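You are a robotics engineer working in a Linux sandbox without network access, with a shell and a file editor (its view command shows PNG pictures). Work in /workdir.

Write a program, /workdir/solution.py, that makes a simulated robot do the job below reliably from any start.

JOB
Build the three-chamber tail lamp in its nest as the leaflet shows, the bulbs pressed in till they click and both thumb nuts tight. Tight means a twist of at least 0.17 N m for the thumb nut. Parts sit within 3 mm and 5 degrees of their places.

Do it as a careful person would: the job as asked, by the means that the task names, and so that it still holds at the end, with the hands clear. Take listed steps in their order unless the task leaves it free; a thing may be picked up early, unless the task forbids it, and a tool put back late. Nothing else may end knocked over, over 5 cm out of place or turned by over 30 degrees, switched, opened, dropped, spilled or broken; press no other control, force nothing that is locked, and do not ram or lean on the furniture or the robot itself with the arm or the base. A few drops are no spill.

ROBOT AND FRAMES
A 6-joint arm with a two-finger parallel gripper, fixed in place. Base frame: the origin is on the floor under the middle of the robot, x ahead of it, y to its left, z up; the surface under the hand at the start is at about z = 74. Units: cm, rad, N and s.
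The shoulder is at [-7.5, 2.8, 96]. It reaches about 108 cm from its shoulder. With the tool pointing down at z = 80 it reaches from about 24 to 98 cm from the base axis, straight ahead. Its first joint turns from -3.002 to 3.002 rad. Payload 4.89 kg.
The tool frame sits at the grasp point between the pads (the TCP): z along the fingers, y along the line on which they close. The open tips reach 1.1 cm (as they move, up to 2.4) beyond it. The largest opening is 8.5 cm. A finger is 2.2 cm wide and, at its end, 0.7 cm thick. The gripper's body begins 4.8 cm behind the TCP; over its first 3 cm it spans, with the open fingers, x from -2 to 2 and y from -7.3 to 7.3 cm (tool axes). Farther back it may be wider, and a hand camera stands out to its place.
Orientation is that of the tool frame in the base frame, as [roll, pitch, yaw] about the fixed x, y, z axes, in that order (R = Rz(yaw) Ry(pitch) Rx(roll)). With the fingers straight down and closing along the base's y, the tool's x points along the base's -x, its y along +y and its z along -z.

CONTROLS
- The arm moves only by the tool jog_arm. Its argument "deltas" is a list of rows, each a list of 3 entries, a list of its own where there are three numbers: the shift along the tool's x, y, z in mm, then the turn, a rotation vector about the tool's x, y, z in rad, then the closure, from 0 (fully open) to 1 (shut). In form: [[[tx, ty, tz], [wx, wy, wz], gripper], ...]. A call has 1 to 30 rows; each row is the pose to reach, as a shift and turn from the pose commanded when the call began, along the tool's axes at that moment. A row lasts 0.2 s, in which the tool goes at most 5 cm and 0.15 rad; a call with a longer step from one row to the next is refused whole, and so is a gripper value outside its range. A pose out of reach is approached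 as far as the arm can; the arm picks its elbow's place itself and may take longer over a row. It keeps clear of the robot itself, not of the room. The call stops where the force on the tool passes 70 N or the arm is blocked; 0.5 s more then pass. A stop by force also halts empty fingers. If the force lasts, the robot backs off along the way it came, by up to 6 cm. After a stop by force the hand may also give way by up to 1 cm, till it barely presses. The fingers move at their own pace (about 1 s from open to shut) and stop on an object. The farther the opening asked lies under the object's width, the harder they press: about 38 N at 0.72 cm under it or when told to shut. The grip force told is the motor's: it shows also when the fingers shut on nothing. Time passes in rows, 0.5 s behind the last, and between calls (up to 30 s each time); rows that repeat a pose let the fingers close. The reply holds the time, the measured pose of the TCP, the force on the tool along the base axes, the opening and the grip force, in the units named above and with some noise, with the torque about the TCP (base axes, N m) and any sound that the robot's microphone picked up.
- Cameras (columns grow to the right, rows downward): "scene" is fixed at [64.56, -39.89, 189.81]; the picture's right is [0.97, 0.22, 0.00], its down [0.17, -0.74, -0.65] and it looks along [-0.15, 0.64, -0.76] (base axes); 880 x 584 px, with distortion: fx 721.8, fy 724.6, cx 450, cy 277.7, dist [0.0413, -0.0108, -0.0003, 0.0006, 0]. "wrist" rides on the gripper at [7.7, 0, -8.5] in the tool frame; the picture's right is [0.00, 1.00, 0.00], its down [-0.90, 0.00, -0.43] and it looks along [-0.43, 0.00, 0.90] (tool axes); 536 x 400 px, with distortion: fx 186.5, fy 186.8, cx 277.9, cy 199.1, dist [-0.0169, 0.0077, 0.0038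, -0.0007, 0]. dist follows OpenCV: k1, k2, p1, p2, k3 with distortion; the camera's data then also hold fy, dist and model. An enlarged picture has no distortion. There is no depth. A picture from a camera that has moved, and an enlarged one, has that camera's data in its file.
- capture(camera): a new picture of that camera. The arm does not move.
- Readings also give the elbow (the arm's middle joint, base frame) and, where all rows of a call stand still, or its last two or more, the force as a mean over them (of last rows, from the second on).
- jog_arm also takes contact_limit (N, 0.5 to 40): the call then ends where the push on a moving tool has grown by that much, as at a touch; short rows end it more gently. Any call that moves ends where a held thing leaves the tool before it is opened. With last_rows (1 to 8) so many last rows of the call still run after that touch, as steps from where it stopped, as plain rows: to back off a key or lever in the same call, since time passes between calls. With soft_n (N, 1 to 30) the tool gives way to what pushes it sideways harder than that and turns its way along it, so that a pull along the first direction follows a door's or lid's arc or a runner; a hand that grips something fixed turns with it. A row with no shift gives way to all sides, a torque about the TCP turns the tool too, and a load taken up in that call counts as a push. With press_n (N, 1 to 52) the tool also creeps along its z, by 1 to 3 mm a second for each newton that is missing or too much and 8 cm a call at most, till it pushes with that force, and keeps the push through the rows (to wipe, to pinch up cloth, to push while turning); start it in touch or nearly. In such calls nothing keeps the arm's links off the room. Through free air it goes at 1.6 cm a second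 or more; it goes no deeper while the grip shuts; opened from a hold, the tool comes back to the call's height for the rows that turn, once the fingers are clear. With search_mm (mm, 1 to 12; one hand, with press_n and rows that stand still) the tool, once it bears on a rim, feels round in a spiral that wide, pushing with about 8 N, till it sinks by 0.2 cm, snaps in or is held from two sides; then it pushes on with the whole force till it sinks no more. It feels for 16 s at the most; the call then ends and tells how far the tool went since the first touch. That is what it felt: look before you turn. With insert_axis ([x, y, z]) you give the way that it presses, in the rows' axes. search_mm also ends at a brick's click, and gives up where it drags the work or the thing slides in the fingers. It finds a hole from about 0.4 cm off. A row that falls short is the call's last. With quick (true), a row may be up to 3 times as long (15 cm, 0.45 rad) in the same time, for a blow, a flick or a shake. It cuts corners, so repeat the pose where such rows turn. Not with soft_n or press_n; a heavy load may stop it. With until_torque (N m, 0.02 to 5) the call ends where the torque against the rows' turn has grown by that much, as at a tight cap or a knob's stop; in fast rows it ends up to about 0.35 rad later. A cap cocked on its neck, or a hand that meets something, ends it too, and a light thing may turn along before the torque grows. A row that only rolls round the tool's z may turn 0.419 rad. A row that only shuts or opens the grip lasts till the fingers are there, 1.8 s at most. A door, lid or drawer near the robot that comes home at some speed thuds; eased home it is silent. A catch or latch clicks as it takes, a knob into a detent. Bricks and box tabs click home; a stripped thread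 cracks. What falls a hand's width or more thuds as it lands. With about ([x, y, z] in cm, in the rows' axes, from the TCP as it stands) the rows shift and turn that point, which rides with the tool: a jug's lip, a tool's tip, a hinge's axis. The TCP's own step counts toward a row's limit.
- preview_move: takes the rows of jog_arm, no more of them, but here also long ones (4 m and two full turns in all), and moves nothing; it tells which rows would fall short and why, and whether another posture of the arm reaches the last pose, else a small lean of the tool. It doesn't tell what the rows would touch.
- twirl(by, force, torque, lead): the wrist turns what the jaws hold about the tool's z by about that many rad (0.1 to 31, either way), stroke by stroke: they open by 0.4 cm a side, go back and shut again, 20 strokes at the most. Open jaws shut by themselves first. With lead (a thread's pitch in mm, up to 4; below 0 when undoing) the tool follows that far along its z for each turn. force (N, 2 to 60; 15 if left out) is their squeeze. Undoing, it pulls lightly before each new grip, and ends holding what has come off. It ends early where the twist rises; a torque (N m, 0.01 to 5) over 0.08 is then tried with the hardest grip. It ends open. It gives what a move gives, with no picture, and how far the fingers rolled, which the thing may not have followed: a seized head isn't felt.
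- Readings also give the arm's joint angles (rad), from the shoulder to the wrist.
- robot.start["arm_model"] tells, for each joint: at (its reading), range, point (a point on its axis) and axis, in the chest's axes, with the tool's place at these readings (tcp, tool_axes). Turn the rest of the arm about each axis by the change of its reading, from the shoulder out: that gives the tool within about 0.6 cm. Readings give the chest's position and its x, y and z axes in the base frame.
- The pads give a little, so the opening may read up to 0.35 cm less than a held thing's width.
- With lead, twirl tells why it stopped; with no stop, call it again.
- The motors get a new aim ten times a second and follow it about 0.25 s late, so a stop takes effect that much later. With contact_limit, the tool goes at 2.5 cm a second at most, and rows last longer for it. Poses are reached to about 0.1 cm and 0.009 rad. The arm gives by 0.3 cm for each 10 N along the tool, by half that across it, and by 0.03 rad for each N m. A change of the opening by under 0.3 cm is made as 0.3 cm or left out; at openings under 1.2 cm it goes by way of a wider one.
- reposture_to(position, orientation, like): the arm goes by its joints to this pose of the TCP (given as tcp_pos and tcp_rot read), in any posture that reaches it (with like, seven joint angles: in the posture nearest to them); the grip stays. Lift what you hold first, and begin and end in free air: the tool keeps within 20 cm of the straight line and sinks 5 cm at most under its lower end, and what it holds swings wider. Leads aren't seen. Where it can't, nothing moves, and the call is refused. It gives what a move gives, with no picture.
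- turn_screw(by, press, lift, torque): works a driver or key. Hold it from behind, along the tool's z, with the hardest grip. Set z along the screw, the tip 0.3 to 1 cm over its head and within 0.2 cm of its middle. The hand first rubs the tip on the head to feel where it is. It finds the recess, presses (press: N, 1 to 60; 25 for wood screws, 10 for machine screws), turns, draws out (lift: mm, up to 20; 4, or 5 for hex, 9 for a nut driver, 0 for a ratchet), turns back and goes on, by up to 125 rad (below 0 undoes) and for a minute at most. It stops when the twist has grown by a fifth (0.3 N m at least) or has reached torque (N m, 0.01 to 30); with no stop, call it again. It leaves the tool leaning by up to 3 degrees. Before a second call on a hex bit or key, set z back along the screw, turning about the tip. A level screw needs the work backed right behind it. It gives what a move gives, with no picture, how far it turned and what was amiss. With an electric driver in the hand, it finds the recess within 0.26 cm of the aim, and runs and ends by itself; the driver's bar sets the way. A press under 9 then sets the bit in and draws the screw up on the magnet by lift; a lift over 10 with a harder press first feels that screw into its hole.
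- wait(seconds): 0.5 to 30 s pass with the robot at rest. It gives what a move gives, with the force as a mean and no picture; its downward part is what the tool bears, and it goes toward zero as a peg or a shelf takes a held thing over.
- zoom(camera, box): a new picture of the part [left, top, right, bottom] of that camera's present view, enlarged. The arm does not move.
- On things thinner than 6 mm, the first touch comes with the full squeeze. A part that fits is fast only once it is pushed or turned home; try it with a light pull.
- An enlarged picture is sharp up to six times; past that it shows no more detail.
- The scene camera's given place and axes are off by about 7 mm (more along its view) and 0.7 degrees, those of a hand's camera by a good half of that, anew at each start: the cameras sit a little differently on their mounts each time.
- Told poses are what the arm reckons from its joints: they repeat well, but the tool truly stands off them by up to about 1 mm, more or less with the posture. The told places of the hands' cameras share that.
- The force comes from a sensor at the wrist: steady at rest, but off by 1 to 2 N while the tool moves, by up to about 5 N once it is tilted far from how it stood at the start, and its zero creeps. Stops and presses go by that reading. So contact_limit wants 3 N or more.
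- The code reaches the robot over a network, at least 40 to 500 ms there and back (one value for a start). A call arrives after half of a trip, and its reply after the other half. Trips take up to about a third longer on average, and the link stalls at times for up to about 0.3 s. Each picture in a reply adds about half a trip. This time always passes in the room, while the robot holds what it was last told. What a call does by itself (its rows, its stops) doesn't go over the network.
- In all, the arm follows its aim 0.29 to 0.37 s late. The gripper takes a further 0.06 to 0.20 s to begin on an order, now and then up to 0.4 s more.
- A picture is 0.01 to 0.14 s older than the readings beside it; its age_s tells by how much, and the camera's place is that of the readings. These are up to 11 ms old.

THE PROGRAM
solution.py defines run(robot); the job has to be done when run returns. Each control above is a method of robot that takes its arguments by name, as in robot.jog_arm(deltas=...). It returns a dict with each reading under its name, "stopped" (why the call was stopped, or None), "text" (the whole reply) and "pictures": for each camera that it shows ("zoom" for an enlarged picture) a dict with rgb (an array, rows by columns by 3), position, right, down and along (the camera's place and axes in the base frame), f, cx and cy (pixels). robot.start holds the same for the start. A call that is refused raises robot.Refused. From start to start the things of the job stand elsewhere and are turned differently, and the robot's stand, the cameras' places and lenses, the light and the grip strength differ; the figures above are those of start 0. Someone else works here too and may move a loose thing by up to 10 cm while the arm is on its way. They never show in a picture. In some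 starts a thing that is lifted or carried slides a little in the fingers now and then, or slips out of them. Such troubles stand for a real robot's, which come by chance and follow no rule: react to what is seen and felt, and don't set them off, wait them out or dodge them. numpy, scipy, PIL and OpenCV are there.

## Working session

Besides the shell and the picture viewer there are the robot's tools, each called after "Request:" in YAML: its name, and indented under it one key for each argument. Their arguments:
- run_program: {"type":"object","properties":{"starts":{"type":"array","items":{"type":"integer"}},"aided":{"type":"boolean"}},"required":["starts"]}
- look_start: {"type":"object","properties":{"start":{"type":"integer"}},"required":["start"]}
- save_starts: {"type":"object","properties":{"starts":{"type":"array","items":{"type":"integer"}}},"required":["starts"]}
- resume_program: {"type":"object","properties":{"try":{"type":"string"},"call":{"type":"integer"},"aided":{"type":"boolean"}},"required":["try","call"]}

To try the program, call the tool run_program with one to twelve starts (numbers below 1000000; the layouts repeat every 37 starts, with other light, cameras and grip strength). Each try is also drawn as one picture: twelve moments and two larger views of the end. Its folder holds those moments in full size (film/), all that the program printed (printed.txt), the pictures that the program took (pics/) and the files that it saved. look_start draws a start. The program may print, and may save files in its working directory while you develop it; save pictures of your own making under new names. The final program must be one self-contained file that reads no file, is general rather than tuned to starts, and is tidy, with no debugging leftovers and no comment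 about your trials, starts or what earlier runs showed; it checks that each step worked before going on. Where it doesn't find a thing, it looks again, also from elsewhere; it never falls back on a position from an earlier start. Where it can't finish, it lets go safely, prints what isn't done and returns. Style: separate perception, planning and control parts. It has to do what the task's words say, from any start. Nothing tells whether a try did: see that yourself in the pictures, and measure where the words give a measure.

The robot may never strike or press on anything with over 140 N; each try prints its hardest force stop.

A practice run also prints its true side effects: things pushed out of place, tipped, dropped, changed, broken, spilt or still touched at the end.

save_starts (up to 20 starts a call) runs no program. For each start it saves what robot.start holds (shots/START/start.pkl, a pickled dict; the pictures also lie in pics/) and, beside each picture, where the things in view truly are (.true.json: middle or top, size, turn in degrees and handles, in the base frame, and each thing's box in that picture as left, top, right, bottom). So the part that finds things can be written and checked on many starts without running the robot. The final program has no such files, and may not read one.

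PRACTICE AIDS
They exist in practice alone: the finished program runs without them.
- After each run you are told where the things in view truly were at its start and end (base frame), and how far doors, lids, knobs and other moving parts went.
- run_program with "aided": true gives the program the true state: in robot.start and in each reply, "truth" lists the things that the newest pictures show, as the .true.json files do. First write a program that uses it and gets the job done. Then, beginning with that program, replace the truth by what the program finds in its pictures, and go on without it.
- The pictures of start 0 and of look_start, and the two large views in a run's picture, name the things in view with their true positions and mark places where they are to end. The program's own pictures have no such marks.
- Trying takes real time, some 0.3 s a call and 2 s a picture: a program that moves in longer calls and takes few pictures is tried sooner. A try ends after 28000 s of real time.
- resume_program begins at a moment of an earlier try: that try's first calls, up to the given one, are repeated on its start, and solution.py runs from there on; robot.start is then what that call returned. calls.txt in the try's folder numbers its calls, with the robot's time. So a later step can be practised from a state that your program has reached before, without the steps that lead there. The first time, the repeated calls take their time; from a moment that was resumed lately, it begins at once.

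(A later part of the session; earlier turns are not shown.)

```bash
cd /workdir && cat src/f_job.py src/g_handle.py
```

```text
# ======================================================================================
# The job: getting to know the bench
# ======================================================================================

# Places over which to look at the bench: x and y in the nest's frame, and how the camera is turned.
MAIN_STATIONS = [(-38, -8, 0), (-36, 14, 0), (0, -8, 0), (0, 8, 0), (36, 14, 0), (38, -8, 0)]
SIDE_STATIONS = [(52, 6, 0.6), (40, 26, 0.6), (28, 24, 1.2), (16, 10, 0), (-16, 10, 0), (-28, 24, -1.2),
                 (-42, 24, -0.6), (-52, 2, -0.6), (-18, -14, 0), (18, -14, 0)]
LOOK_DISTANCES = {"reflector": 22, "bulb": 20, "gasket": 25, "lens": 22, "bezel": 25, "nut": 20}


class Workplace:
    """The robot together with what it knows of the bench."""

    def __init__(self, robot):
        self.arm = Arm(robot)
        self.cameras = Cameras(robot, self.arm)
        self.kinematics = Kinematics(robot.start)
        self.router = Router(self.kinematics)
        self.first_view = View(robot.start["pictures"]["scene"])
        self.nest = None
        self.leaflet = None
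        self.things = []
        self.clutter = []
        self.mat_points = np.zeros((0, 3))
        self.held = None
        self.hold = None
        self.lost = []
        self.upset = set()
        self.nest_views = []

    @property
    def table_z(self):
        return self.nest.pose[2, 3] - NEST_THICKNESS if self.nest else TABLE_Z

    @property
    def load(self):
        return carry(self.hold, outer_points(self.held.kind)) if self.held else None

    def loose(self):
        return [thing for thing in self.things if not thing.fitted and thing is not self.held]

    def on_nest(self, x=0.0, y=0.0, z=0.0):
        return self.nest.pose @ make_pose((x, y, z))

    def solids(self, ignored=None):
        """The bodies of the known things that stand on the bench."""
        things = [thing for thing in (self.nest, self.leaflet, *self.things) if thing not in (None, self.held, ignored)]
        return [solid for thing in things for solid in thing.bulk()]

    def obstacles(self, ignored=None):
        return self.solids(ignored) + self.clutter

    def clearance(self):
        return Clearance(self.obstacles(), self.table_z)

    def route(self, goal):
        opening = max(self.arm.opening, self.arm.asked_opening)
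        return self.router.route(self.arm.pose, goal, self.clearance(), opening, self.load)

    def travel(self, *goals):
        """Goes to the first of the goals that has a clear way."""
        clearance = self.clearance()
        for goal, reachable in zip(goals, self.kinematics.reaches(goals)):
            if reachable and (len(goals) == 1 or clearance.of_hand([goal], self.arm.opening, self.load) > 1):
                way = self.route(goal)
                if way:
                    self.arm.follow(way)
                    return goal
        raise Setback("there is no clear way")

    def viewpoints(self, point, distance, facing=None, slant=0.0):
        """Poses from which to look at the point, the wanted one first."""
        outward = heading(self.kinematics.outward(point))
        facing = outward if facing is None else facing
        options = [(facing + swivel, slant + more, distance * farther)
                   for more, farther in ((0, 1), (0.2, 1), (0.4, 1.1), (0.6, 1.3), (0.8, 1.6))
                   for swivel in (0, wrap(outward - facing), 0.5, -0.5, 1.0, -1.0)]
        return [viewpoint(point, reach, direction, lean) for direction, lean, reach in options]

    def first_looks(self):
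        """Views in which to seek the nest: those of the start, then new ones from high over the robot's front."""
        yield self.first_view
        yield self.cameras.wide
        for direction in (0.0, -0.8, 0.8):
            self.travel(make_pose(50 * level(direction) + UP * (TABLE_Z + 36), hand_down(direction)))
            yield self.cameras.scene()
            yield self.cameras.wrist()

    def get_bearings(self):
        """Finds the nest and the leaflet roughly."""
        for view in self.first_looks():
            nest = find_nest(view, (50, 0), 85)
            leaflet = None if nest is None else find_leaflet([view], nest)
            if leaflet is not None:
                self.nest, self.leaflet = Thing("bare nest", nest), Thing("leaflet", leaflet)
                return
        raise Setback("the nest and its leaflet are not to be seen")

    def calibrate(self):
        """Finds the nest's exact pose and the true seat of the hand's camera, from views all round the nest."""
        facing = heading(self.nest.pose[:3, 1])
        self.travel(*self.viewpoints(carry(self.nest.pose, (0, -2, 2)), 27, facing))
        rough = find_nest(self.cameras.wrist(), self.nest.position, 25)
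        if rough is not None:
            self.leaflet.pose = rough @ inverse(self.nest.pose) @ self.leaflet.pose
            self.nest.pose = rough
        views = [self.cameras.close_up(carry(self.nest.pose, box_corners((-16, 16), (-5, 5), (0,))))]
        for swivel, distance, slant in ((-1.45, 19, 0.1), (-0.5, 15, 0.75), (0, 15, 0.1), (0.5, 15, 0.75),
                                        (1.45, 19, 0.1)):
            self.travel(*self.viewpoints(carry(self.nest.pose, (0, 0, 2)), distance, facing + swivel, slant))
            views.append(self.cameras.close_up(carry(self.nest.pose, box_corners((-9, 9), (-5, 5), (1,)))))
        mount, pose, support = calibrate_mount(views, self.nest.pose)
        dbg("mount", mount[:3, 3], turn_vector(mount[:3, :3]), brief(pose), support)  #DEV
        if support < 0.6:
            raise Setback("the views of the nest do not agree")
        self.cameras.mount, self.nest.pose = mount, pose

    def survey(self, stations):
        """Looks over the bench from stations given in the nest's frame."""
        views = []
        for x, y, swivel in stations:
            try:
                self.travel(*self.viewpoints(self.on_nest(x, y)[:3, 3], 32, heading(self.nest.pose[:3, 1]) + swivel))
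            except Setback:
                continue
            views += self.cameras.panorama()
        if not views:
            raise Setback("no place from which to look over the bench is in reach")
        leaflet = find_leaflet(views, self.nest.pose, self.leaflet.pose)
        if leaflet is not None:
            self.leaflet.pose = leaflet
        chart = self.refresh(views, self.on_nest(0, 5, 0.5), (68, 38))
        self.mat_points = np.vstack([self.mat_points, chart.points[~chart.grown(~chart.bench(), 4)][::37]])

    def refresh(self, views, frame, halves, *unlisted):
        """Brings the list of loose things and the clutter up to date with what the views show."""
        fixed = [self.nest, self.leaflet] + [thing for thing in self.things if thing.fitted]
        chart = Overhead(views, frame, halves, 0.2, [solid for thing in fixed for solid in thing.bulk()])
        for thing in self.loose():
            if chart.read(chart.valid, carry(thing.pose, outer_points(thing.kind))).mean() > 0.7:
                if not still_there(thing, best_views(views, thing.position)):
                    dbg("   gone", thing.name, brief(thing.pose))  #DEV
                    self.things.remove(thing)
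        found, clutter = find_things(chart, self.table_z, [*self.loose(), *unlisted])
        self.things += found
        self.clutter = [solid for solid in self.clutter if chart.read(chart.valid, solid.middle[None]) < 0.5] + clutter
        dbg("   refresh: new", [(t.name, t.position.round(1), round(t.support, 2)) for t in found], len(self.clutter), "clutter")  #DEV
        return chart

    def look_round(self, point, distance, *unlisted):
        """Looks down on a place and takes stock of what lies round it."""
        self.travel(*self.viewpoints(point, distance))
        view = self.cameras.close_up(point + box_corners((-10, 10), (-10, 10), (0,)))
        self.refresh([view], make_pose((*point[:2], self.table_z + 1.5)), (24, 24), *unlisted)

    def find(self, kind, colour):
        """The loose part of this kind, freshly seen; it is sought ever more widely if it is not where it was."""
        def alike(things):
            return [thing for thing in things if (thing.kind, thing.colour) == (kind, colour)]

        for thing in alike(self.lost):
            self.lost.remove(thing)
            if self.seek(thing):
                return thing
        for stations in (None, None, MAIN_STATIONS, SIDE_STATIONS, MAIN_STATIONS):
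            if stations:
                self.survey(stations)
            for thing in sorted(alike(self.loose()),
                                key=lambda thing: flat_distance(thing.position, self.nest.position) - 40 * thing.support):
                self.look_round(thing.position, LOOK_DISTANCES[kind])
                if thing in self.things and self.locate(thing):
                    return thing
                self.look_round(thing.position, 36)
            if stations and not alike(self.loose()):
                for place in self.odd_patches(kind):
                    thing = Thing(kind, make_pose(place), colour)
                    if self.seek(thing):
                        return thing
        raise Impasse(f"{colour} {kind}: it is not to be seen on the bench".strip())

    def odd_patches(self, kind):
        """Places where the bench shows something unknown that is big enough to be such a part, and then the nest."""
        least = 0.3 * np.ptp(SHAPES[kind].corners, axis=0).max()
        patches = sorted((solid for solid in self.clutter if solid.radius > least), key=lambda solid: solid.radius)
        return [solid.middle for solid in patches[:6]] + [self.nest.position]

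    def locate(self, thing):
        """Fixes the pose of the part under the camera; a part that does not bear this out is struck off."""
        views = [self.close_up(thing)]
        if thing.kind == "bulb":
            across = [heading(thing.pose[:3, 2]) + side for side in (-np.pi / 2, np.pi / 2)]
            across.sort(key=lambda facing: -level(facing) @ self.kinematics.outward(thing.position))
            self.travel(*self.viewpoints(thing.position, 16, across[0], 0.7))
            views.append(self.close_up(thing))
            thing.pose, thing.support = fit_lying_bulb(thing, views, self.table_z, views[0].blockers, True)
        else:
            thing.pose, thing.support = fit_level(thing.kind, views, thing.pose, 0.7)
        dbg("located", thing.name, brief(thing.pose), round(thing.support, 2))  #DEV
        show("locate " + thing.name, views, [(thing.shape, thing.pose)])  #DEV
        if thing.support > (0.5 if thing.kind in ROUND else 0.7) and thing.kind not in self.upset:
            return True
        self.things.remove(thing)
        return self.examine(thing) and self.enter(thing)

    def lose(self, thing):
        """Strikes a part off the list; it lies somewhere near its last pose, and maybe not as it should."""
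        thing.fitted = False
        if thing in self.things:
            self.things.remove(thing)
        self.lost.append(thing)
        self.upset.add(thing.kind)

    def enter(self, thing):
        """Puts a part on the list and takes stock of what lies round it."""
        self.things = [other for other in self.things if other.fitted or other.kind != thing.kind
                       or flat_distance(other.position, thing.position) > 1.5]
        self.look_round(thing.position, 30, thing)
        self.things.append(thing)
        return True

    def seek(self, thing):
        """Looks for a stray part on the nest, if it was last near there, and round its last place."""
        last = make_pose((*thing.position[:2], self.table_z + 1.5))
        if (np.abs(carry(inverse(self.nest.pose), thing.position)[:2]) < (22, 12)).all():
            if self.seek_on_nest(thing, self.look_over_nest()):
                return self.enter(thing)
        thing.pose = last
        views = self.look_about(thing.position, 32, 13 + thing.shape.radius / 2)
        traces = [Trace(view, thing, self.solids()) for view in views]
        return self.fit_anyhow(thing, traces, 16, 0.3) and self.examine(thing) and self.enter(thing)

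    def seek_on_nest(self, thing, views):
        """Tells a part on or by the nest from the rest by what has changed there."""
        thing.pose = self.on_nest(0, 0, 2)
        loose = [solid for other in self.loose() for solid in other.bulk()]
        traces = [Trace(view, thing, loose, changes(view, before, thing.position[2]))
                  for view, before in zip(views, self.nest_views)]
        dump(f"nest{_shots[0] + 1}", (views, self.nest_views))  #DEV
        return self.fit_anyhow(thing, traces, 22, 0.25) and self.examine(thing, traces)

    def examine(self, thing, traces=()):
        """Fixes the pose of a part that is not on the list from close views all round, however it lies."""
        middle = carry(thing.pose, thing.shape.corners.mean(0))
        views = self.look_about(middle, LOOK_DISTANCES[thing.kind] - 2, thing.shape.radius + 1.5)
        traces = [*traces, *[Trace(view, thing, self.solids()) for view in views]]
        return self.fit_anyhow(thing, traces, thing.shape.radius + 2, 0.42)

    def fit_anyhow(self, thing, traces, reach, least):
        dump(f"stray{_shots[0] + 1}", (thing, [t.view for t in traces], [t.fit for t in traces], reach, self.things, self.nest, self.leaflet))  #DEV
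        thing.pose, thing.support = fit_anyhow(thing, traces, reach, self.solids(), self.table_z)
        dbg("stray", thing.name, brief(thing.pose), round(thing.support, 2))  #DEV
        show("stray " + thing.name, [t.view for t in traces[-3:]], [(thing.shape, thing.pose)])  #DEV
        return thing.support > least

    def look_about(self, point, distance, half):
        """Views of a place from its left, from above and from its right."""
        self.arm.asked_opening = FULL_OPENING
        outward = heading(self.kinematics.outward(point))
        views = []
        for swivel, slant in ((-1.2, 0.6), (0, 0), (1.2, 0.6)):
            self.travel(*self.viewpoints(point, distance, outward + swivel, slant))
            views.append(self.cameras.close_up(point + np.vstack([ring(half, z) for z in (-1, 1)])))
            views[-1].blockers += self.leaflet.bulk()
        return views

    def look_over_nest(self):
        """Three views of the nest, from the same places each time."""
        self.arm.asked_opening = FULL_OPENING
        views = []
        for index, (x, slant) in enumerate(((-12, 0.5), (0, 0.0), (12, 0.5))):
            options = self.viewpoints(self.on_nest(x, 0, 2)[:3, 3], 28, heading(self.nest.pose[:3, 1]), slant)
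            self.travel(*[view.tool for view in self.nest_views[index:index + 1]], *options)
            views.append(self.cameras.close_up(carry(self.nest.pose, box_corners((-19, 19), (-8, 8), (2,)))))
        return views

    def watch_nest(self):
        """Takes the views of the nest by which a part that falls on it can later be told from the rest."""
        self.nest_views = self.look_over_nest()

    def sits(self, part):
        """Whether the nest shows the part at its pose, at a glance or else at a closer look."""
        views = self.look_over_nest()
        pose, support = fit_pose(part.shape, views, part.pose, (0.2, 0.2, 0.2, 0.005, 0.02, 0.02), reach=0.3)
        dbg("sits", part.name, brief(inverse(part.pose) @ pose), round(support, 2), round(mismatch(part.kind, pose, part.pose), 2))  #DEV
        show("sits", views, [(part.shape, pose)])  #DEV
        if support < 0.58 or mismatch(part.kind, pose, part.pose) > 0.28:
            seen = Thing(part.kind, part.pose, part.colour)
            if not self.seek_on_nest(seen, views) or mismatch(part.kind, seen.pose, part.pose) > 0.3:
                return False
        self.nest_views = views
        return True

    def close_up(self, thing):
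        """An enlarged view of a part; what else is known to stand in front of it is left out of any fit."""
        view = self.cameras.close_up(np.vstack([carry(thing.pose, thing.shape.corners),
                                                thing.position + box_corners(*[(-1.7, 1.7)] * 3)]))
        near = [other for other in (self.leaflet, *self.things) if other is not thing and other is not self.held]
        view.blockers += [solid for other in near if other.kind not in PLATES for solid in other.bulk()]
        return view


# ======================================================================================
# The job: taking and setting down
# ======================================================================================

class Handler:
    """Takes parts from the bench, keeps track of them in the hand, and sets them down."""
    SQUEEZE = 0.5

    def __init__(self, work):
        self.work, self.arm = work, work.arm
        self.width = 0.0

    def planner(self, obstacles=None):
        work = self.work
        return GraspPlanner(work.kinematics, work.obstacles() if obstacles is None else obstacles, work.table_z)

    def fetch(self, kind, colour, targets):
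        """Finds a part and takes it so that it can go to one of the targets, shifting or righting it first if need be."""
        work = self.work
        for _ in range(5):
            thing = work.find(kind, colour)
            planner = self.planner(work.obstacles(thing))
            grasp = (planner.direct(thing, targets) or planner.any_grasp(thing)
                     or self.planner(work.solids(thing)).any_grasp(thing))
            if grasp is None:
                raise Setback("there is no room for the fingers round it")
            self.pick(thing, grasp)
            if grasp.final and self.planner().landing(kind, work.hold, self.width, targets)[0] is not None:
                return thing
            self.park(targets)
        raise Setback("no hold was found from which it goes to its seat")

    def pick(self, thing, grasp):
        work, arm = self.work, self.arm
        dbg("pick", thing.name, brief(grasp.pose), "open", grasp.opening, "final", grasp.final, "cost", grasp.cost)  #DEV
        arm.asked_opening = grasp.opening
        work.travel(backed(grasp.pose, GraspPlanner.LIFT))
        arm.grip(grasp.opening)
        view = work.close_up(thing)
        pose, support = fit_pose(thing.shape, [view], thing.pose, (0.2, 0.2, 0.02, 0.01, 0.01, 0.05), reach=0.3)
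        dbg("pre-grasp", brief(pose), round(support, 2), "moved", pose[:3, 3] - thing.position)  #DEV
        show("pre " + thing.name, [view], [(thing.shape, pose)])  #DEV
        if support < 0.5 or flat_distance(pose[:3, 3], thing.position) > 0.4:
            raise Setback("it is no longer where it was seen")
        goal = pose @ inverse(thing.pose) @ grasp.pose
        goal = make_pose((*goal[:2, 3], grasp.pose[2, 3]),
                         rot_z(turn_vector(goal[:3, :3] @ grasp.pose[:3, :3].T)[2]) @ grasp.pose[:3, :3])
        thing.pose = pose
        arm.move(backed(goal, GraspPlanner.LIFT))
        if arm.feel(goal, 5, 0.25):
            if arm.pose[2, 3] > goal[2, 3] + 0.25:
                arm.move(backed(goal, GraspPlanner.LIFT))
                work.lose(thing)
                raise Setback("the fingers met something on their way down")
            arm.shift(UP * 0.1)
        arm.grip(grasp.width - self.SQUEEZE)
        self.width = grasp.width
        if not self.gripping():
            self.let_go()
            work.lose(thing)
            raise Setback("the fingers did not close on it")
        work.held, work.hold = thing, inverse(goal) @ thing.pose
        work.hold[(0, 2), 3] = (inverse(arm.pose) @ thing.pose)[(0, 2), 3]
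        arm.shift(UP * GraspPlanner.LIFT, 0.9)
        self.inspect(0.2)

    def gripping(self):
        return self.width - self.SQUEEZE + 0.1 < self.arm.opening < self.width + 0.3

    def check_grip(self):
        if not self.gripping():
            raise Setback("it has slipped out of the fingers")

    def inspect(self, leeway=0.07):
        """Measures how the held part sits in the fingers."""
        work, thing = self.work, self.work.held
        self.check_grip()
        thing.pose = self.arm.pose @ work.hold
        view = work.close_up(thing)
        thing.pose = view.tool @ work.hold
        dump(f"held{_shots[0] + 1}", (thing, view, work.nest))  #DEV
        pose, support, slid = fit_held(thing, view, leeway)
        dbg("in hand", thing.name, round(support, 2), "SLID" * bool(slid))  #DEV
        show("held " + thing.name, [view], [(thing.shape, pose)])  #DEV
        if support < 0.45:
            raise Setback("it does not show in the fingers as it should")
        thing.pose, work.hold = pose, inverse(view.tool) @ pose

    def tool_for(self, pose, rise=0.0):
        """The tool's pose that holds the part this far over a pose."""
        return shifted(pose, UP * rise) @ inverse(self.work.hold)

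    def height_over(self, target):
        return float((self.arm.pose @ self.work.hold)[2, 3] - target[2, 3])

    def hover(self, targets):
        """Carries the held part over the best of the targets and lines it up; returns that target."""
        kind = self.work.held.kind
        target = self.planner().landing(kind, self.work.hold, self.width, targets)[0]
        if target is None:
            raise Setback("it cannot be set down as it is held")
        self.work.travel(self.tool_for(target, HOVER_HEIGHTS[kind] + 0.5))
        self.inspect()
        self.arm.settle(self.tool_for(target, HOVER_HEIGHTS[kind]))
        return target

    def lower(self, target, height, step=0.15):
        """Lowers the held part to a height over the target, or till it touches; returns the height reached."""
        self.arm.feel(self.tool_for(target, height), 4, step)
        self.check_grip()
        dbg("lowered to", round(self.height_over(target), 3), "force", self.arm.force, self.arm.reading["ft_torque"])  #DEV
        return self.height_over(target)

    def ease_down(self, target, height, enough, step=0.15):
        """Lowers the held part into its seat; where it meets a rim over the height enough, it feels round for the way."""
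        if self.lower(target, height, step) > enough:
            self.arm.press(4, search_mm=3)
            self.check_grip()
            dbg("searched", round(self.height_over(target), 3), (inverse(target) @ self.arm.pose @ self.work.hold)[:2, 3])  #DEV
            if self.height_over(target) > enough:
                raise Setback("it does not go into its seat")

    def press(self, target, force, wobble=0.0):
        self.arm.press(force, self.tool_for(target)[:3, 3], wobble)
        dbg("pressed", force, round(self.height_over(target), 3))  #DEV

    def let_go(self):
        """Opens a little and rises clear of the part."""
        work, arm = self.work, self.arm
        if work.held:
            work.held.pose = arm.pose @ work.hold
        work.held = None
        arm.grip(min(max(arm.opening, self.width) + 2 * GraspPlanner.RELEASE_GAP, FULL_OPENING))
        arm.shift(UP * GraspPlanner.LIFT, 0.9)

    def park(self, targets):
        """Lays the held part on a free spot of the mat, from where it can be taken better."""
        work, thing = self.work, self.work.held
        spots = work.mat_points * (1, 1, 0) + UP * work.table_z
        easy = work.kinematics.points[0] + 62 * work.kinematics.outward(thing.position)
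        spots = sorted(spots, key=lambda spot: flat_distance(spot, easy) + 0.3 * flat_distance(spot, thing.position))
        target = self.planner().parking(thing.kind, work.hold, self.width, spots, targets)
        if target is None:
            raise Setback("there is no free spot on the mat")
        dbg("park", brief(target))  #DEV
        self.lower(self.hover([target]), -0.2 if thing.kind in PLATES else -0.05)
        self.let_go()
        if thing.kind in work.upset:
            work.lose(thing)

    def put_aside(self):
        """Sets the held part down by feel on the nearest free spot of the mat, however it sits in the fingers."""
        work, arm, thing = self.work, self.arm, self.work.held
        here = arm.pose @ work.hold
        room = Clearance(work.obstacles(), -np.inf)
        outline = carry(here, outer_points(thing.kind)) - here[:3, 3]
        lowest = min(outline[:, 2].min(), carry(arm.pose, Clearance.hand(arm.opening)[:, :3])[:, 2].min() - here[2, 3])
        spots = work.mat_points * (1, 1, 0) + UP * (work.table_z - lowest)
        spots = sorted(spots, key=lambda spot: flat_distance(spot, here[:3, 3]))
        goals = (shifted(arm.pose, spot - here[:3, 3]) for spot in spots if room.of_points(spot + outline) > 2.5)
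        goals = [shifted(goal, UP * 3) for goal in itertools.islice(goals, 40)]
        arm.feel(shifted(work.travel(*goals), -UP * 3), 4, 0.15)
        self.let_go()
        work.lose(thing)

    def recover(self):
        """After a setback: rises clear of everything, and notes where a part that is gone was last held."""
        work, arm = self.work, self.arm
        if work.held and not self.gripping():
            work.held.pose = arm.pose @ work.hold
            work.lose(work.held)
            work.held = None
        arm.unload()
        self.rise(13)

    def rise(self, height):
        """Takes the tool straight up to this height over the bench, if it is lower."""
        rise = self.work.table_z + height - self.arm.pose[2, 3]
        if rise > 0:
            self.arm.feel(shifted(self.arm.pose, UP * rise), 15)
```

```bash
cd /workdir && cat src/h_build.py src/d_plan2.py
```

```text
# ======================================================================================
# The job: the lamp, step by step
# ======================================================================================

@dataclass
class Step:
    """One part of the leaflet, with its place along the nest."""
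    kind: str
    colour: str = ""
    x: float = 0.0
    part: Thing = None

    @property
    def name(self):
        return f"{self.colour} {self.kind} at {self.x:+.0f} cm".strip()


def leaflet_steps():
    """The steps in their order; the first nut is tried once more after the second."""
    nuts = [Step("nut", "", x) for x in STUDS]
    return [Step("reflector"),
            *[Step("bulb", "orange" if colour == "orange" else "clear", x) for colour, x in CHAMBERS.items()],
            Step("gasket"),
            *[Step("lens", colour, x) for colour, x in CHAMBERS.items()],
            Step("bezel"),
            *nuts, nuts[0]]


class Assembly:
    """Brings each part to its seat, makes it fast there and checks that it is."""
    ATTEMPTS = 8
    TWIST = 0.25
    # Where the fingertips press on the long parts, and how high these points lie over the nest's plate.
    PRESS_POINTS = {"reflector": (7.9, POCKET_FLOOR + 1.6), "bezel": (9.9, BEZEL_TOP)}

    def __init__(self, work):
        self.work, self.arm = work, work.arm
        self.handler = Handler(work)

    def seat(self, step):
        return self.work.on_nest(step.x, 0, SEAT_HEIGHTS[step.kind])

    def persist(self, name, action):
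        """Tries an action till it works."""
        for attempt in range(self.ATTEMPTS):
            try:
                if attempt:
                    self.handler.recover()
                return action(attempt)
            except Setback as setback:
                print(f"{name}: {setback}")
                dbg("SETBACK", name, setback)  #DEV
        raise Impasse(f"{name}: every try has failed")

    def prepare(self):
        self.persist("finding the nest", lambda attempt: self.work.get_bearings())
        self.persist("measuring the nest", lambda attempt: self.work.calibrate())
        self.persist("looking over the bench", lambda attempt: self.work.survey(MAIN_STATIONS))
        self.persist("looking at the nest", lambda attempt: self.work.watch_nest())

    def do(self, step):
        def attempt_step(attempt):
            if step.part is None:
                self.place(step, afresh=attempt % 2 == 0)
            {"bulb": self.snap_in, "nut": self.tighten}.get(step.kind, self.bed_down)(step)

        self.persist(step.name, attempt_step)

    def withdraw(self):
        """Sets down whatever is still held and takes the hand clear of the work."""
        def attempt_withdrawal(attempt):
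            self.handler.recover()
            if self.work.held:
                self.handler.put_aside()
            self.handler.rise(25)

        self.persist("clearing the hand", attempt_withdrawal)

    def place(self, step, afresh):
        """Sets the part in its seat and lets go. With afresh, a part that is still held is first taken anew."""
        handler = self.handler
        targets = seat_poses(step.kind, self.seat(step))
        if afresh and self.work.held:
            handler.put_aside()
        part = self.work.held or handler.fetch(step.kind, step.colour, targets)
        target = handler.hover(targets)
        {"bulb": self.insert_bulb, "gasket": self.insert_gasket, "bezel": self.insert_bezel,
         "nut": self.insert_nut}.get(step.kind, self.insert_loose_fit)(target)
        handler.let_go()
        part.pose, part.fitted, step.part = target, True, part
        self.work.nest.kind = "nest"

    def insert_loose_fit(self, target):
        self.handler.ease_down(target, -0.15, 0.18)

    def insert_bezel(self, target):
        """The bezel goes over the lenses first, then over the studs."""
        self.handler.ease_down(target, 1.6, 1.75, step=0.1)
        self.handler.ease_down(target, -0.15, 0.18)

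    def insert_gasket(self, target):
        """The gasket fits tightly round the reflector's cups; where it catches on the collars, it is worked over them."""
        self.handler.ease_down(target, 0.9, 1.35)
        for force, wobble in ((12, 0), (20, 0), (16, 0.2), (18, 0.35)):
            if self.handler.height_over(target) > 0.2:
                self.handler.press(target, force, wobble)
        self.arm.unload()

    def insert_bulb(self, target):
        """The slanted fingers have to stay over the cup, so the bulb slides the last bit by itself."""
        self.arm.settle(self.handler.tool_for(target, BLADE_LENGTH + 0.3))
        self.handler.ease_down(target, 0.3, 0.45, step=0.05)

    def insert_nut(self, target):
        """The nut's neck goes over the stud before the thread begins."""
        self.arm.settle(self.handler.tool_for(target, STUD_TOP - BEZEL_TOP + 0.3))
        self.handler.ease_down(target, 0.55, 0.85, step=0.05)

    def reject(self, step, why):
        """The part is not in its seat after all: it has to be sought and taken again."""
        self.work.lose(step.part)
        step.part = None
        raise Setback(why)

    def touch(self, point, opening=0.0):
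        """Sets the fingertips down on a point, or astride it along the nest; returns the height where they meet something."""
        arm = self.arm
        along = heading(self.work.nest.pose[:3, 0])
        poses = [make_pose(point + UP * bearing_reach(opening), hand_down(along + quarter * np.pi / 2))
                 for quarter in ((1, 3) if opening else range(4))]
        poses.sort(key=lambda pose: -np.trace(pose[:3, :3].T @ arm.pose[:3, :3]))
        arm.asked_opening = opening
        over = self.work.travel(*[shifted(pose, UP * 3.5) for pose in poses])
        arm.grip(opening)
        arm.settle(shifted(over, -UP * 0.5))
        arm.feel(shifted(over, -UP * 4.1), 4, 0.1)
        dbg("touch at", round(self.height_over(point), 3))  #DEV
        return self.height_over(point)

    def height_over(self, point):
        return float(self.arm.pose[2, 3] - bearing_reach(self.arm.asked_opening) - point[2])

    def push(self, point, forces, done, wobble=0.0):
        """Presses ever harder on what the fingertips touch till done() holds, then lifts them."""
        for force in forces:
            self.arm.press(force, point, wobble * (force > forces[0]))
            dbg("pressed", force, round(self.height_over(point), 3), self.arm.clicks)  #DEV
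            if done():
                break
        self.arm.unload()
        self.arm.shift(UP * 3)

    def press_gasket(self):
        """Pushes the gasket home straight, with a finger on either side of the middle cup."""
        point = self.work.on_nest(0, 0, GASKET_TOP)[:3, 3]
        if self.touch(point, 4.6) < 1.5:
            self.push(point, (15, 25, 35, 45, 52), lambda: self.height_over(point) < 0.1, wobble=0.25)

    def tamp(self, kind):
        """Presses down both ends of a long part lightly."""
        x, z = self.PRESS_POINTS[kind]
        for side in (-1, 1):
            point = self.work.on_nest(side * x, 0, z)[:3, 3]
            if self.touch(point) < 2.5:
                self.push(point, (6, 12), lambda: self.height_over(point) < 0.1)

    def bed_down(self, step):
        """Makes sure that a part lies flat in its seat."""
        if step.kind == "gasket":
            self.press_gasket()
        if self.work.sits(step.part):
            return
        if step.kind in self.PRESS_POINTS:
            self.tamp(step.kind)
        if not self.work.sits(step.part):
            self.reject(step, "it does not lie in its seat")

    def snap_in(self, step):
        """Presses the bulb that stands in its socket till it clicks."""
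        crown = step.part.position + UP * BULB_CROWN
        clicks = self.arm.clicks
        for _ in range(2):
            if not -0.25 < self.touch(crown) < 0.5:
                self.arm.shift(UP * 3)
                break
            self.push(crown, (12, 22, 32, 42, 52), lambda: self.arm.clicks > clicks)
            if self.arm.clicks > clicks:
                self.work.watch_nest()
                return
        self.reject(step, "it did not click into its socket")

    def tighten(self, step):
        """Runs the nut down till the twist holds. The hand wanders as it twirls, so it is centred for each turn."""
        arm = self.arm
        top = step.part.position + UP * NUT_HEIGHT
        if not -0.25 < self.touch(top) < 1.0:
            arm.shift(UP * 3)
            self.reject(step, "it is not on its stud")
        arm.shift(UP * 1)
        grip = make_pose(step.part.position + UP * (0.5 + tip_reach(2.3)), swing(arm.pose[:3, 2], -UP) @ arm.pose[:3, :3])
        arm.grip(3.3)
        for _ in range(14):
            arm.settle(grip)
            tight = arm.twirl(by=2 * np.pi, force=15, torque=self.TWIST, lead=THREAD_PITCH_MM)
            arm.grip(3.3)
            if tight:
                break
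        else:
            raise Setback("it does not come tight")
        arm.shift(UP * 3)
        height = self.touch(top)
        arm.shift(UP * 3)
        if height > 0.2:
            raise Setback("it has come tight over its seat")
        self.work.watch_nest()


def run(robot):
    job = Assembly(Workplace(robot))
    steps = leaflet_steps()
    try:
        job.prepare()
        while steps:
            job.do(steps[0])
            steps.pop(0)
    except Impasse as impasse:
        print(f"Stopped at {impasse}. Not done: {', '.join(dict.fromkeys(step.name for step in steps))}.")
    with contextlib.suppress(Impasse):
        job.withdraw()
# ======================================================================================
# Planning: grasps and seats
# ======================================================================================

@dataclass
class Grasp:
    """The tool's pose on a part. final tells whether the part can be fitted from this hold."""
    pose: np.ndarray
    width: float
    opening: float
    cost: float
    final: bool = True


def pinch(tip, axes, width, gap, cost, final=True):
    """The grasp that brings the middle of the fingertips' ends to a point."""
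    return Grasp(make_pose(tip - tip_reach(width) * axes[:, 2], axes), width, width + 2 * gap, cost, final)


def backed(pose, distance):
    """The tool's pose moved upwards in the plane of its pads."""
    return shifted(pose, distance * unit(UP - pose[2, 1] * pose[:3, 1]))


def bulb_grasps(bulb):
    """Slanted holds from the dome's side, from which a lying bulb can be stood up; any others only shift it."""
    slope = np.arcsin(np.clip(bulb.pose[2, 2], -1, 1))
    directions = heading(bulb.pose[:3, 2]) + np.arange(8 if slope > 1.35 else 1) * np.pi / 4
    for direction, gap, lean in itertools.product(directions, (0.6, 0.35), np.radians(np.arange(-60, 61, 5))):
        off_axis = np.pi / 2 - lean - slope
        tip = bulb.position + UP * max(-0.6, PAD_HALF_WIDTH * abs(np.sin(lean)) - 0.85)
        cost = 0.6 - gap
        if 0.45 < off_axis < 0.95:
            axes = hand_down(direction + np.pi, lean) @ rot_z(np.pi)
            yield pinch(tip, axes, 2.0, gap, cost + 2 * abs(off_axis - 0.7))
        for flip in (0, np.pi) if round(np.degrees(lean)) % 15 == 0 else ():
            yield pinch(tip, hand_down(direction + np.pi, lean) @ rot_z(flip), 2.0, gap, cost + abs(lean), False)


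def round_grasps(thing, width, low, high, final_slant):
    """Holds across a lens or nut, with the pads between the heights low and high on it.

    Those come cheapest from which it can be set upright, or else laid on its side, with the least lean of the hand.
    """
    axis = thing.pose[:3, 2]
    floor = carry(thing.pose, thing.shape.corners)[:, 2].min() + 0.12
    for gap, lean, facing in itertools.product((0.7, 0.4), (0, 0.25, -0.25, 0.5, -0.5, 0.78, -0.78),
                                               np.arange(24) * np.pi / 12):
        axes = hand_down(facing, lean)
        skew = axes[:, 1] @ axis
        axes = swing(axes[:, 1], axes[:, 1] - skew * axis) @ axes
        slant = angle_between(axes[:, 2], -axis)
        over_flange = thing.kind == "lens" and slant > 1.75
        if abs(skew) > 0.25 or over_flange and slant < 2.2:
            continue
        corner = PAD_HALF_WIDTH * np.sin(slant)
        tip = thing.position + axis * (low + corner if slant < 1.75 else high - corner)
        beyond_axis = min(corner, 0.75, 1 if slant < 1.0 else width / 2 - 0.17 - PAD_HALF_WIDTH * abs(np.cos(slant)))
        tip += beyond_axis * np.cross(axis, unit(np.cross(axes[:, 2], axis)))
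        tip[2] = max(tip[2], floor + PAD_HALF_WIDTH * abs(axes[2, 0]))
        later_lean, detour = (slant, 0) if slant < 1.0 else (abs(slant - np.pi / 2), 3)
        cost = 0.7 - gap + 2 * max(abs(lean), later_lean) + detour + abs(skew)
        yield pinch(tip, axes, FLANGE_WIDTH if over_flange else width, gap, cost, slant < final_slant)


def end_grasps(thing):
    """Holds from end to end of a bulb, lens or nut that lies on its side; they serve to shift it into the open."""
    axis = thing.pose[:3, 2]
    low, high = thing.shape.corners[:, 2].min(), thing.shape.corners[:, 2].max()
    for gap, lean, side in itertools.product((0.6, 0.35), (0, 0.3, -0.3, 0.6, -0.6), (-1, 1)):
        axes = hand_down(heading(axis) - side * np.pi / 2, lean)
        tip = thing.position + axis * (low + high) / 2 + UP * max(-0.6, PAD_HALF_WIDTH * abs(np.sin(lean)) - 0.85)
        if abs(axis[2]) < 0.45:
            yield pinch(tip, swing(axes[:, 1], side * axis) @ axes, high - low, gap, 6 - gap + abs(lean), False)


def plate_grasps(plate, places, width, lows):
    """Holds across a long part; the gasket and the bezel are fitted only when held near their middles."""
    for gap, x, low, flip, lean in itertools.product((0.7, 0.4), places, lows, (0, np.pi), (0, 0.2, -0.2, 0.4, -0.4)):
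        tip = carry(plate.pose, (x, 0, low + PAD_HALF_WIDTH * abs(np.sin(lean))))
        cost = 0.7 - gap + 0.1 * abs(x) + 3 * abs(lean) + 3 * (low - lows[0])
        yield pinch(tip, plate.pose[:3, :3] @ hand_down(flip, lean), width, gap, cost, x in places[:3])


def grasps_of(thing):
    if thing.kind == "bulb":
        return [*bulb_grasps(thing), *end_grasps(thing)]
    if thing.kind == "lens":
        return [*round_grasps(thing, 4.5, 0.9, 2.9, 0.55), *end_grasps(thing)]
    if thing.kind == "nut":
        return [*round_grasps(thing, 2.34, 0.4, 1.55, 0.15), *end_grasps(thing)]
    if thing.kind == "reflector":
        return list(plate_grasps(thing, (0, -6, 6), 3.7, (0.45,)))
    return list(plate_grasps(thing, (0, -3, 3, -6, 6), 5.6, (-0.1, 0.1)))


SEAT_HEIGHTS = {"reflector": POCKET_FLOOR, "bulb": SOCKET_TOP + BULB_SHOULDER, "gasket": HOUSING_TOP,
                "lens": GASKET_TOP, "bezel": COLLAR_TOP, "nut": BEZEL_TOP}
# How far over its seat a part is clear of all that it goes over.
HOVER_HEIGHTS = {"reflector": 3.6, "bulb": 2.6, "gasket": 4.0, "lens": 3.6, "bezel": 4.0, "nut": 2.2}
# How far over its seat the hand lets go of it at the latest.
RELEASE_HEIGHTS = {"bulb": 0.35, "gasket": 0.1}


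def seat_poses(kind, seat):
    """The poses in which a part is right in its seat."""
    count = 24 if kind in ROUND else 2
    return [seat @ spun(rot_z(angle)) for angle in np.arange(count) * 2 * np.pi / count]


class GraspPlanner:
    """Chooses how to take a part and how to set it down, among the other things on the bench."""
    LIFT = 4.5
    RELEASE_GAP = 0.35

    def __init__(self, kinematics, obstacles, table_z):
        self.kinematics, self.table_z = kinematics, table_z
        self.room = Clearance(obstacles, -np.inf)
        self.floor = Clearance([], table_z)

    def strains(self, poses, rise):
        """How awkward each pose, and the one over it, is for the arm; infinite if out of reach."""
        joints, within = self.kinematics.solve([*poses, *[shifted(pose, UP * rise) for pose in poses]])
        strain = 1.5 * ramp(-joints[:, 2], -0.7, -0.3) + ramp(-np.abs(np.sin(joints[:, 4])), -0.7, -0.35)
        strain += 0.05 * np.abs(joints[:, 5]) + ramp(np.abs(joints[:, 5]), 2.6, 3.0)
        return np.where(within, strain, np.inf).reshape(2, -1).max(0)

    def tightness(self, pose, opening, least):
        """How little room the hand has on its way down to the pose; infinite under the least."""
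        if self.floor.of_hand([pose], opening) < 0.03:
            return np.inf
        room = self.room.of_hand([backed(pose, rise) for rise in (0, 1.2, 2.5, self.LIFT)], opening)
        return np.inf if room < least else 1 - min(room, 1)

    def cheapest(self, options, costs, surcharge):
        """The option with the least cost plus surcharge, and that sum; surcharges are never negative."""
        best = (None, np.inf)
        for index in np.argsort(costs):
            if costs[index] >= best[1]:
                break
            total = costs[index] + surcharge(options[index])
            if total < best[1]:
                best = (options[index], total)
        return best

    def landing(self, kind, hold, width, targets):
        """The target that suits a part held at hold in the tool's frame, and its cost."""
        def tool(target):
            return shifted(target, UP * RELEASE_HEIGHTS.get(kind, 0)) @ inverse(hold)

        strains = self.strains([tool(target) for target in targets], HOVER_HEIGHTS[kind])
        return self.cheapest(targets, strains,
                             lambda target: self.tightness(tool(target), width + 2 * self.RELEASE_GAP, 0.02))

    def grasp(self, thing, grasps, landing_cost):
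        if not grasps:
            return None
        costs = np.array([grasp.cost for grasp in grasps]) + self.strains([grasp.pose for grasp in grasps], self.LIFT)

        def surcharge(grasp):
            tightness = self.tightness(grasp.pose, grasp.opening, 0.12)
            return tightness + (landing_cost(inverse(grasp.pose) @ thing.pose, grasp) if tightness < np.inf else 0)

        return self.cheapest(grasps, costs, surcharge)[0]

    def direct(self, thing, targets):
        """A grasp from which the part can go straight to its seat, or None."""
        known = {}

        def landing_cost(hold, grasp):
            key = tuple(np.round(hold[:3, 2:].ravel(), 1))
            if key not in known or thing.kind not in ROUND:
                known[key] = self.landing(thing.kind, hold, grasp.width, targets)[1]
            return known[key]

        return self.grasp(thing, [grasp for grasp in grasps_of(thing) if grasp.final], landing_cost)

    def any_grasp(self, thing, dearest=np.inf):
        return self.grasp(thing, [grasp for grasp in grasps_of(thing) if grasp.cost < dearest], lambda hold, grasp: 0)

    def parking(self, kind, hold, width, spots, targets):
        """Where to lay a held part so that it can be taken better from there; None if nowhere."""
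        for resting in resting_poses(kind, hold):
            righted = kind not in ROUND or resting[2, 2] > 0.5
            for spot in spots[:250]:
                poses = [shifted(spun(rot_z(angle)) @ resting, spot) for angle in np.arange(12) * np.pi / 6]
                poses = [pose for pose in poses if self.room.of_points(carry(pose, outer_points(kind))) > 2]
                while poses:
                    pose = self.landing(kind, hold, width, poses)[0]
                    if pose is None:
                        break
                    thing = Thing(kind, pose)
                    if self.direct(thing, targets) if righted else self.any_grasp(thing, 2.6 - 2.4 * resting[2, 2]):
                        return pose
                    poses = [other for other in poses if other is not pose]
        return None


def resting_poses(kind, hold):
    """The poses in which a part held so can be set on a level top at the origin; upright first, upside down last."""
    ways = {"bulb": [(-0.05, 0.97)], "lens": [(np.pi / 2, 0), (-0.13, 2.55), (-np.pi / 2, LENS_HEIGHT)],
            "nut": [(np.pi / 2, 0), (0, 1.135), (-np.pi / 2, NUT_HEIGHT)]}
    options = [hand_down(0, lean) @ hold[:3, :3] for lean in np.radians(sorted(range(-58, 59, 2), key=abs))]
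    for slope, height in ways.get(kind, [(np.pi / 2, 0.15)]):
        misses = [abs(np.arcsin(np.clip(axes[2, 2], -1, 1)) - slope) for axes in options]
        axes = next(axes for axes, miss in zip(options, misses) if miss < min(misses) + 0.02)
        if min(misses) < 0.3:
            wanted = np.cos(slope) * level(heading(axes[:, 2])) + np.sin(slope) * UP
            yield make_pose(UP * height, swing(axes[:, 2], wanted) @ axes)


@functools.cache
def outer_points(kind):
    return np.vstack([surface_points(solid, 0.9) for solid in SHAPES[kind].bulk])
```

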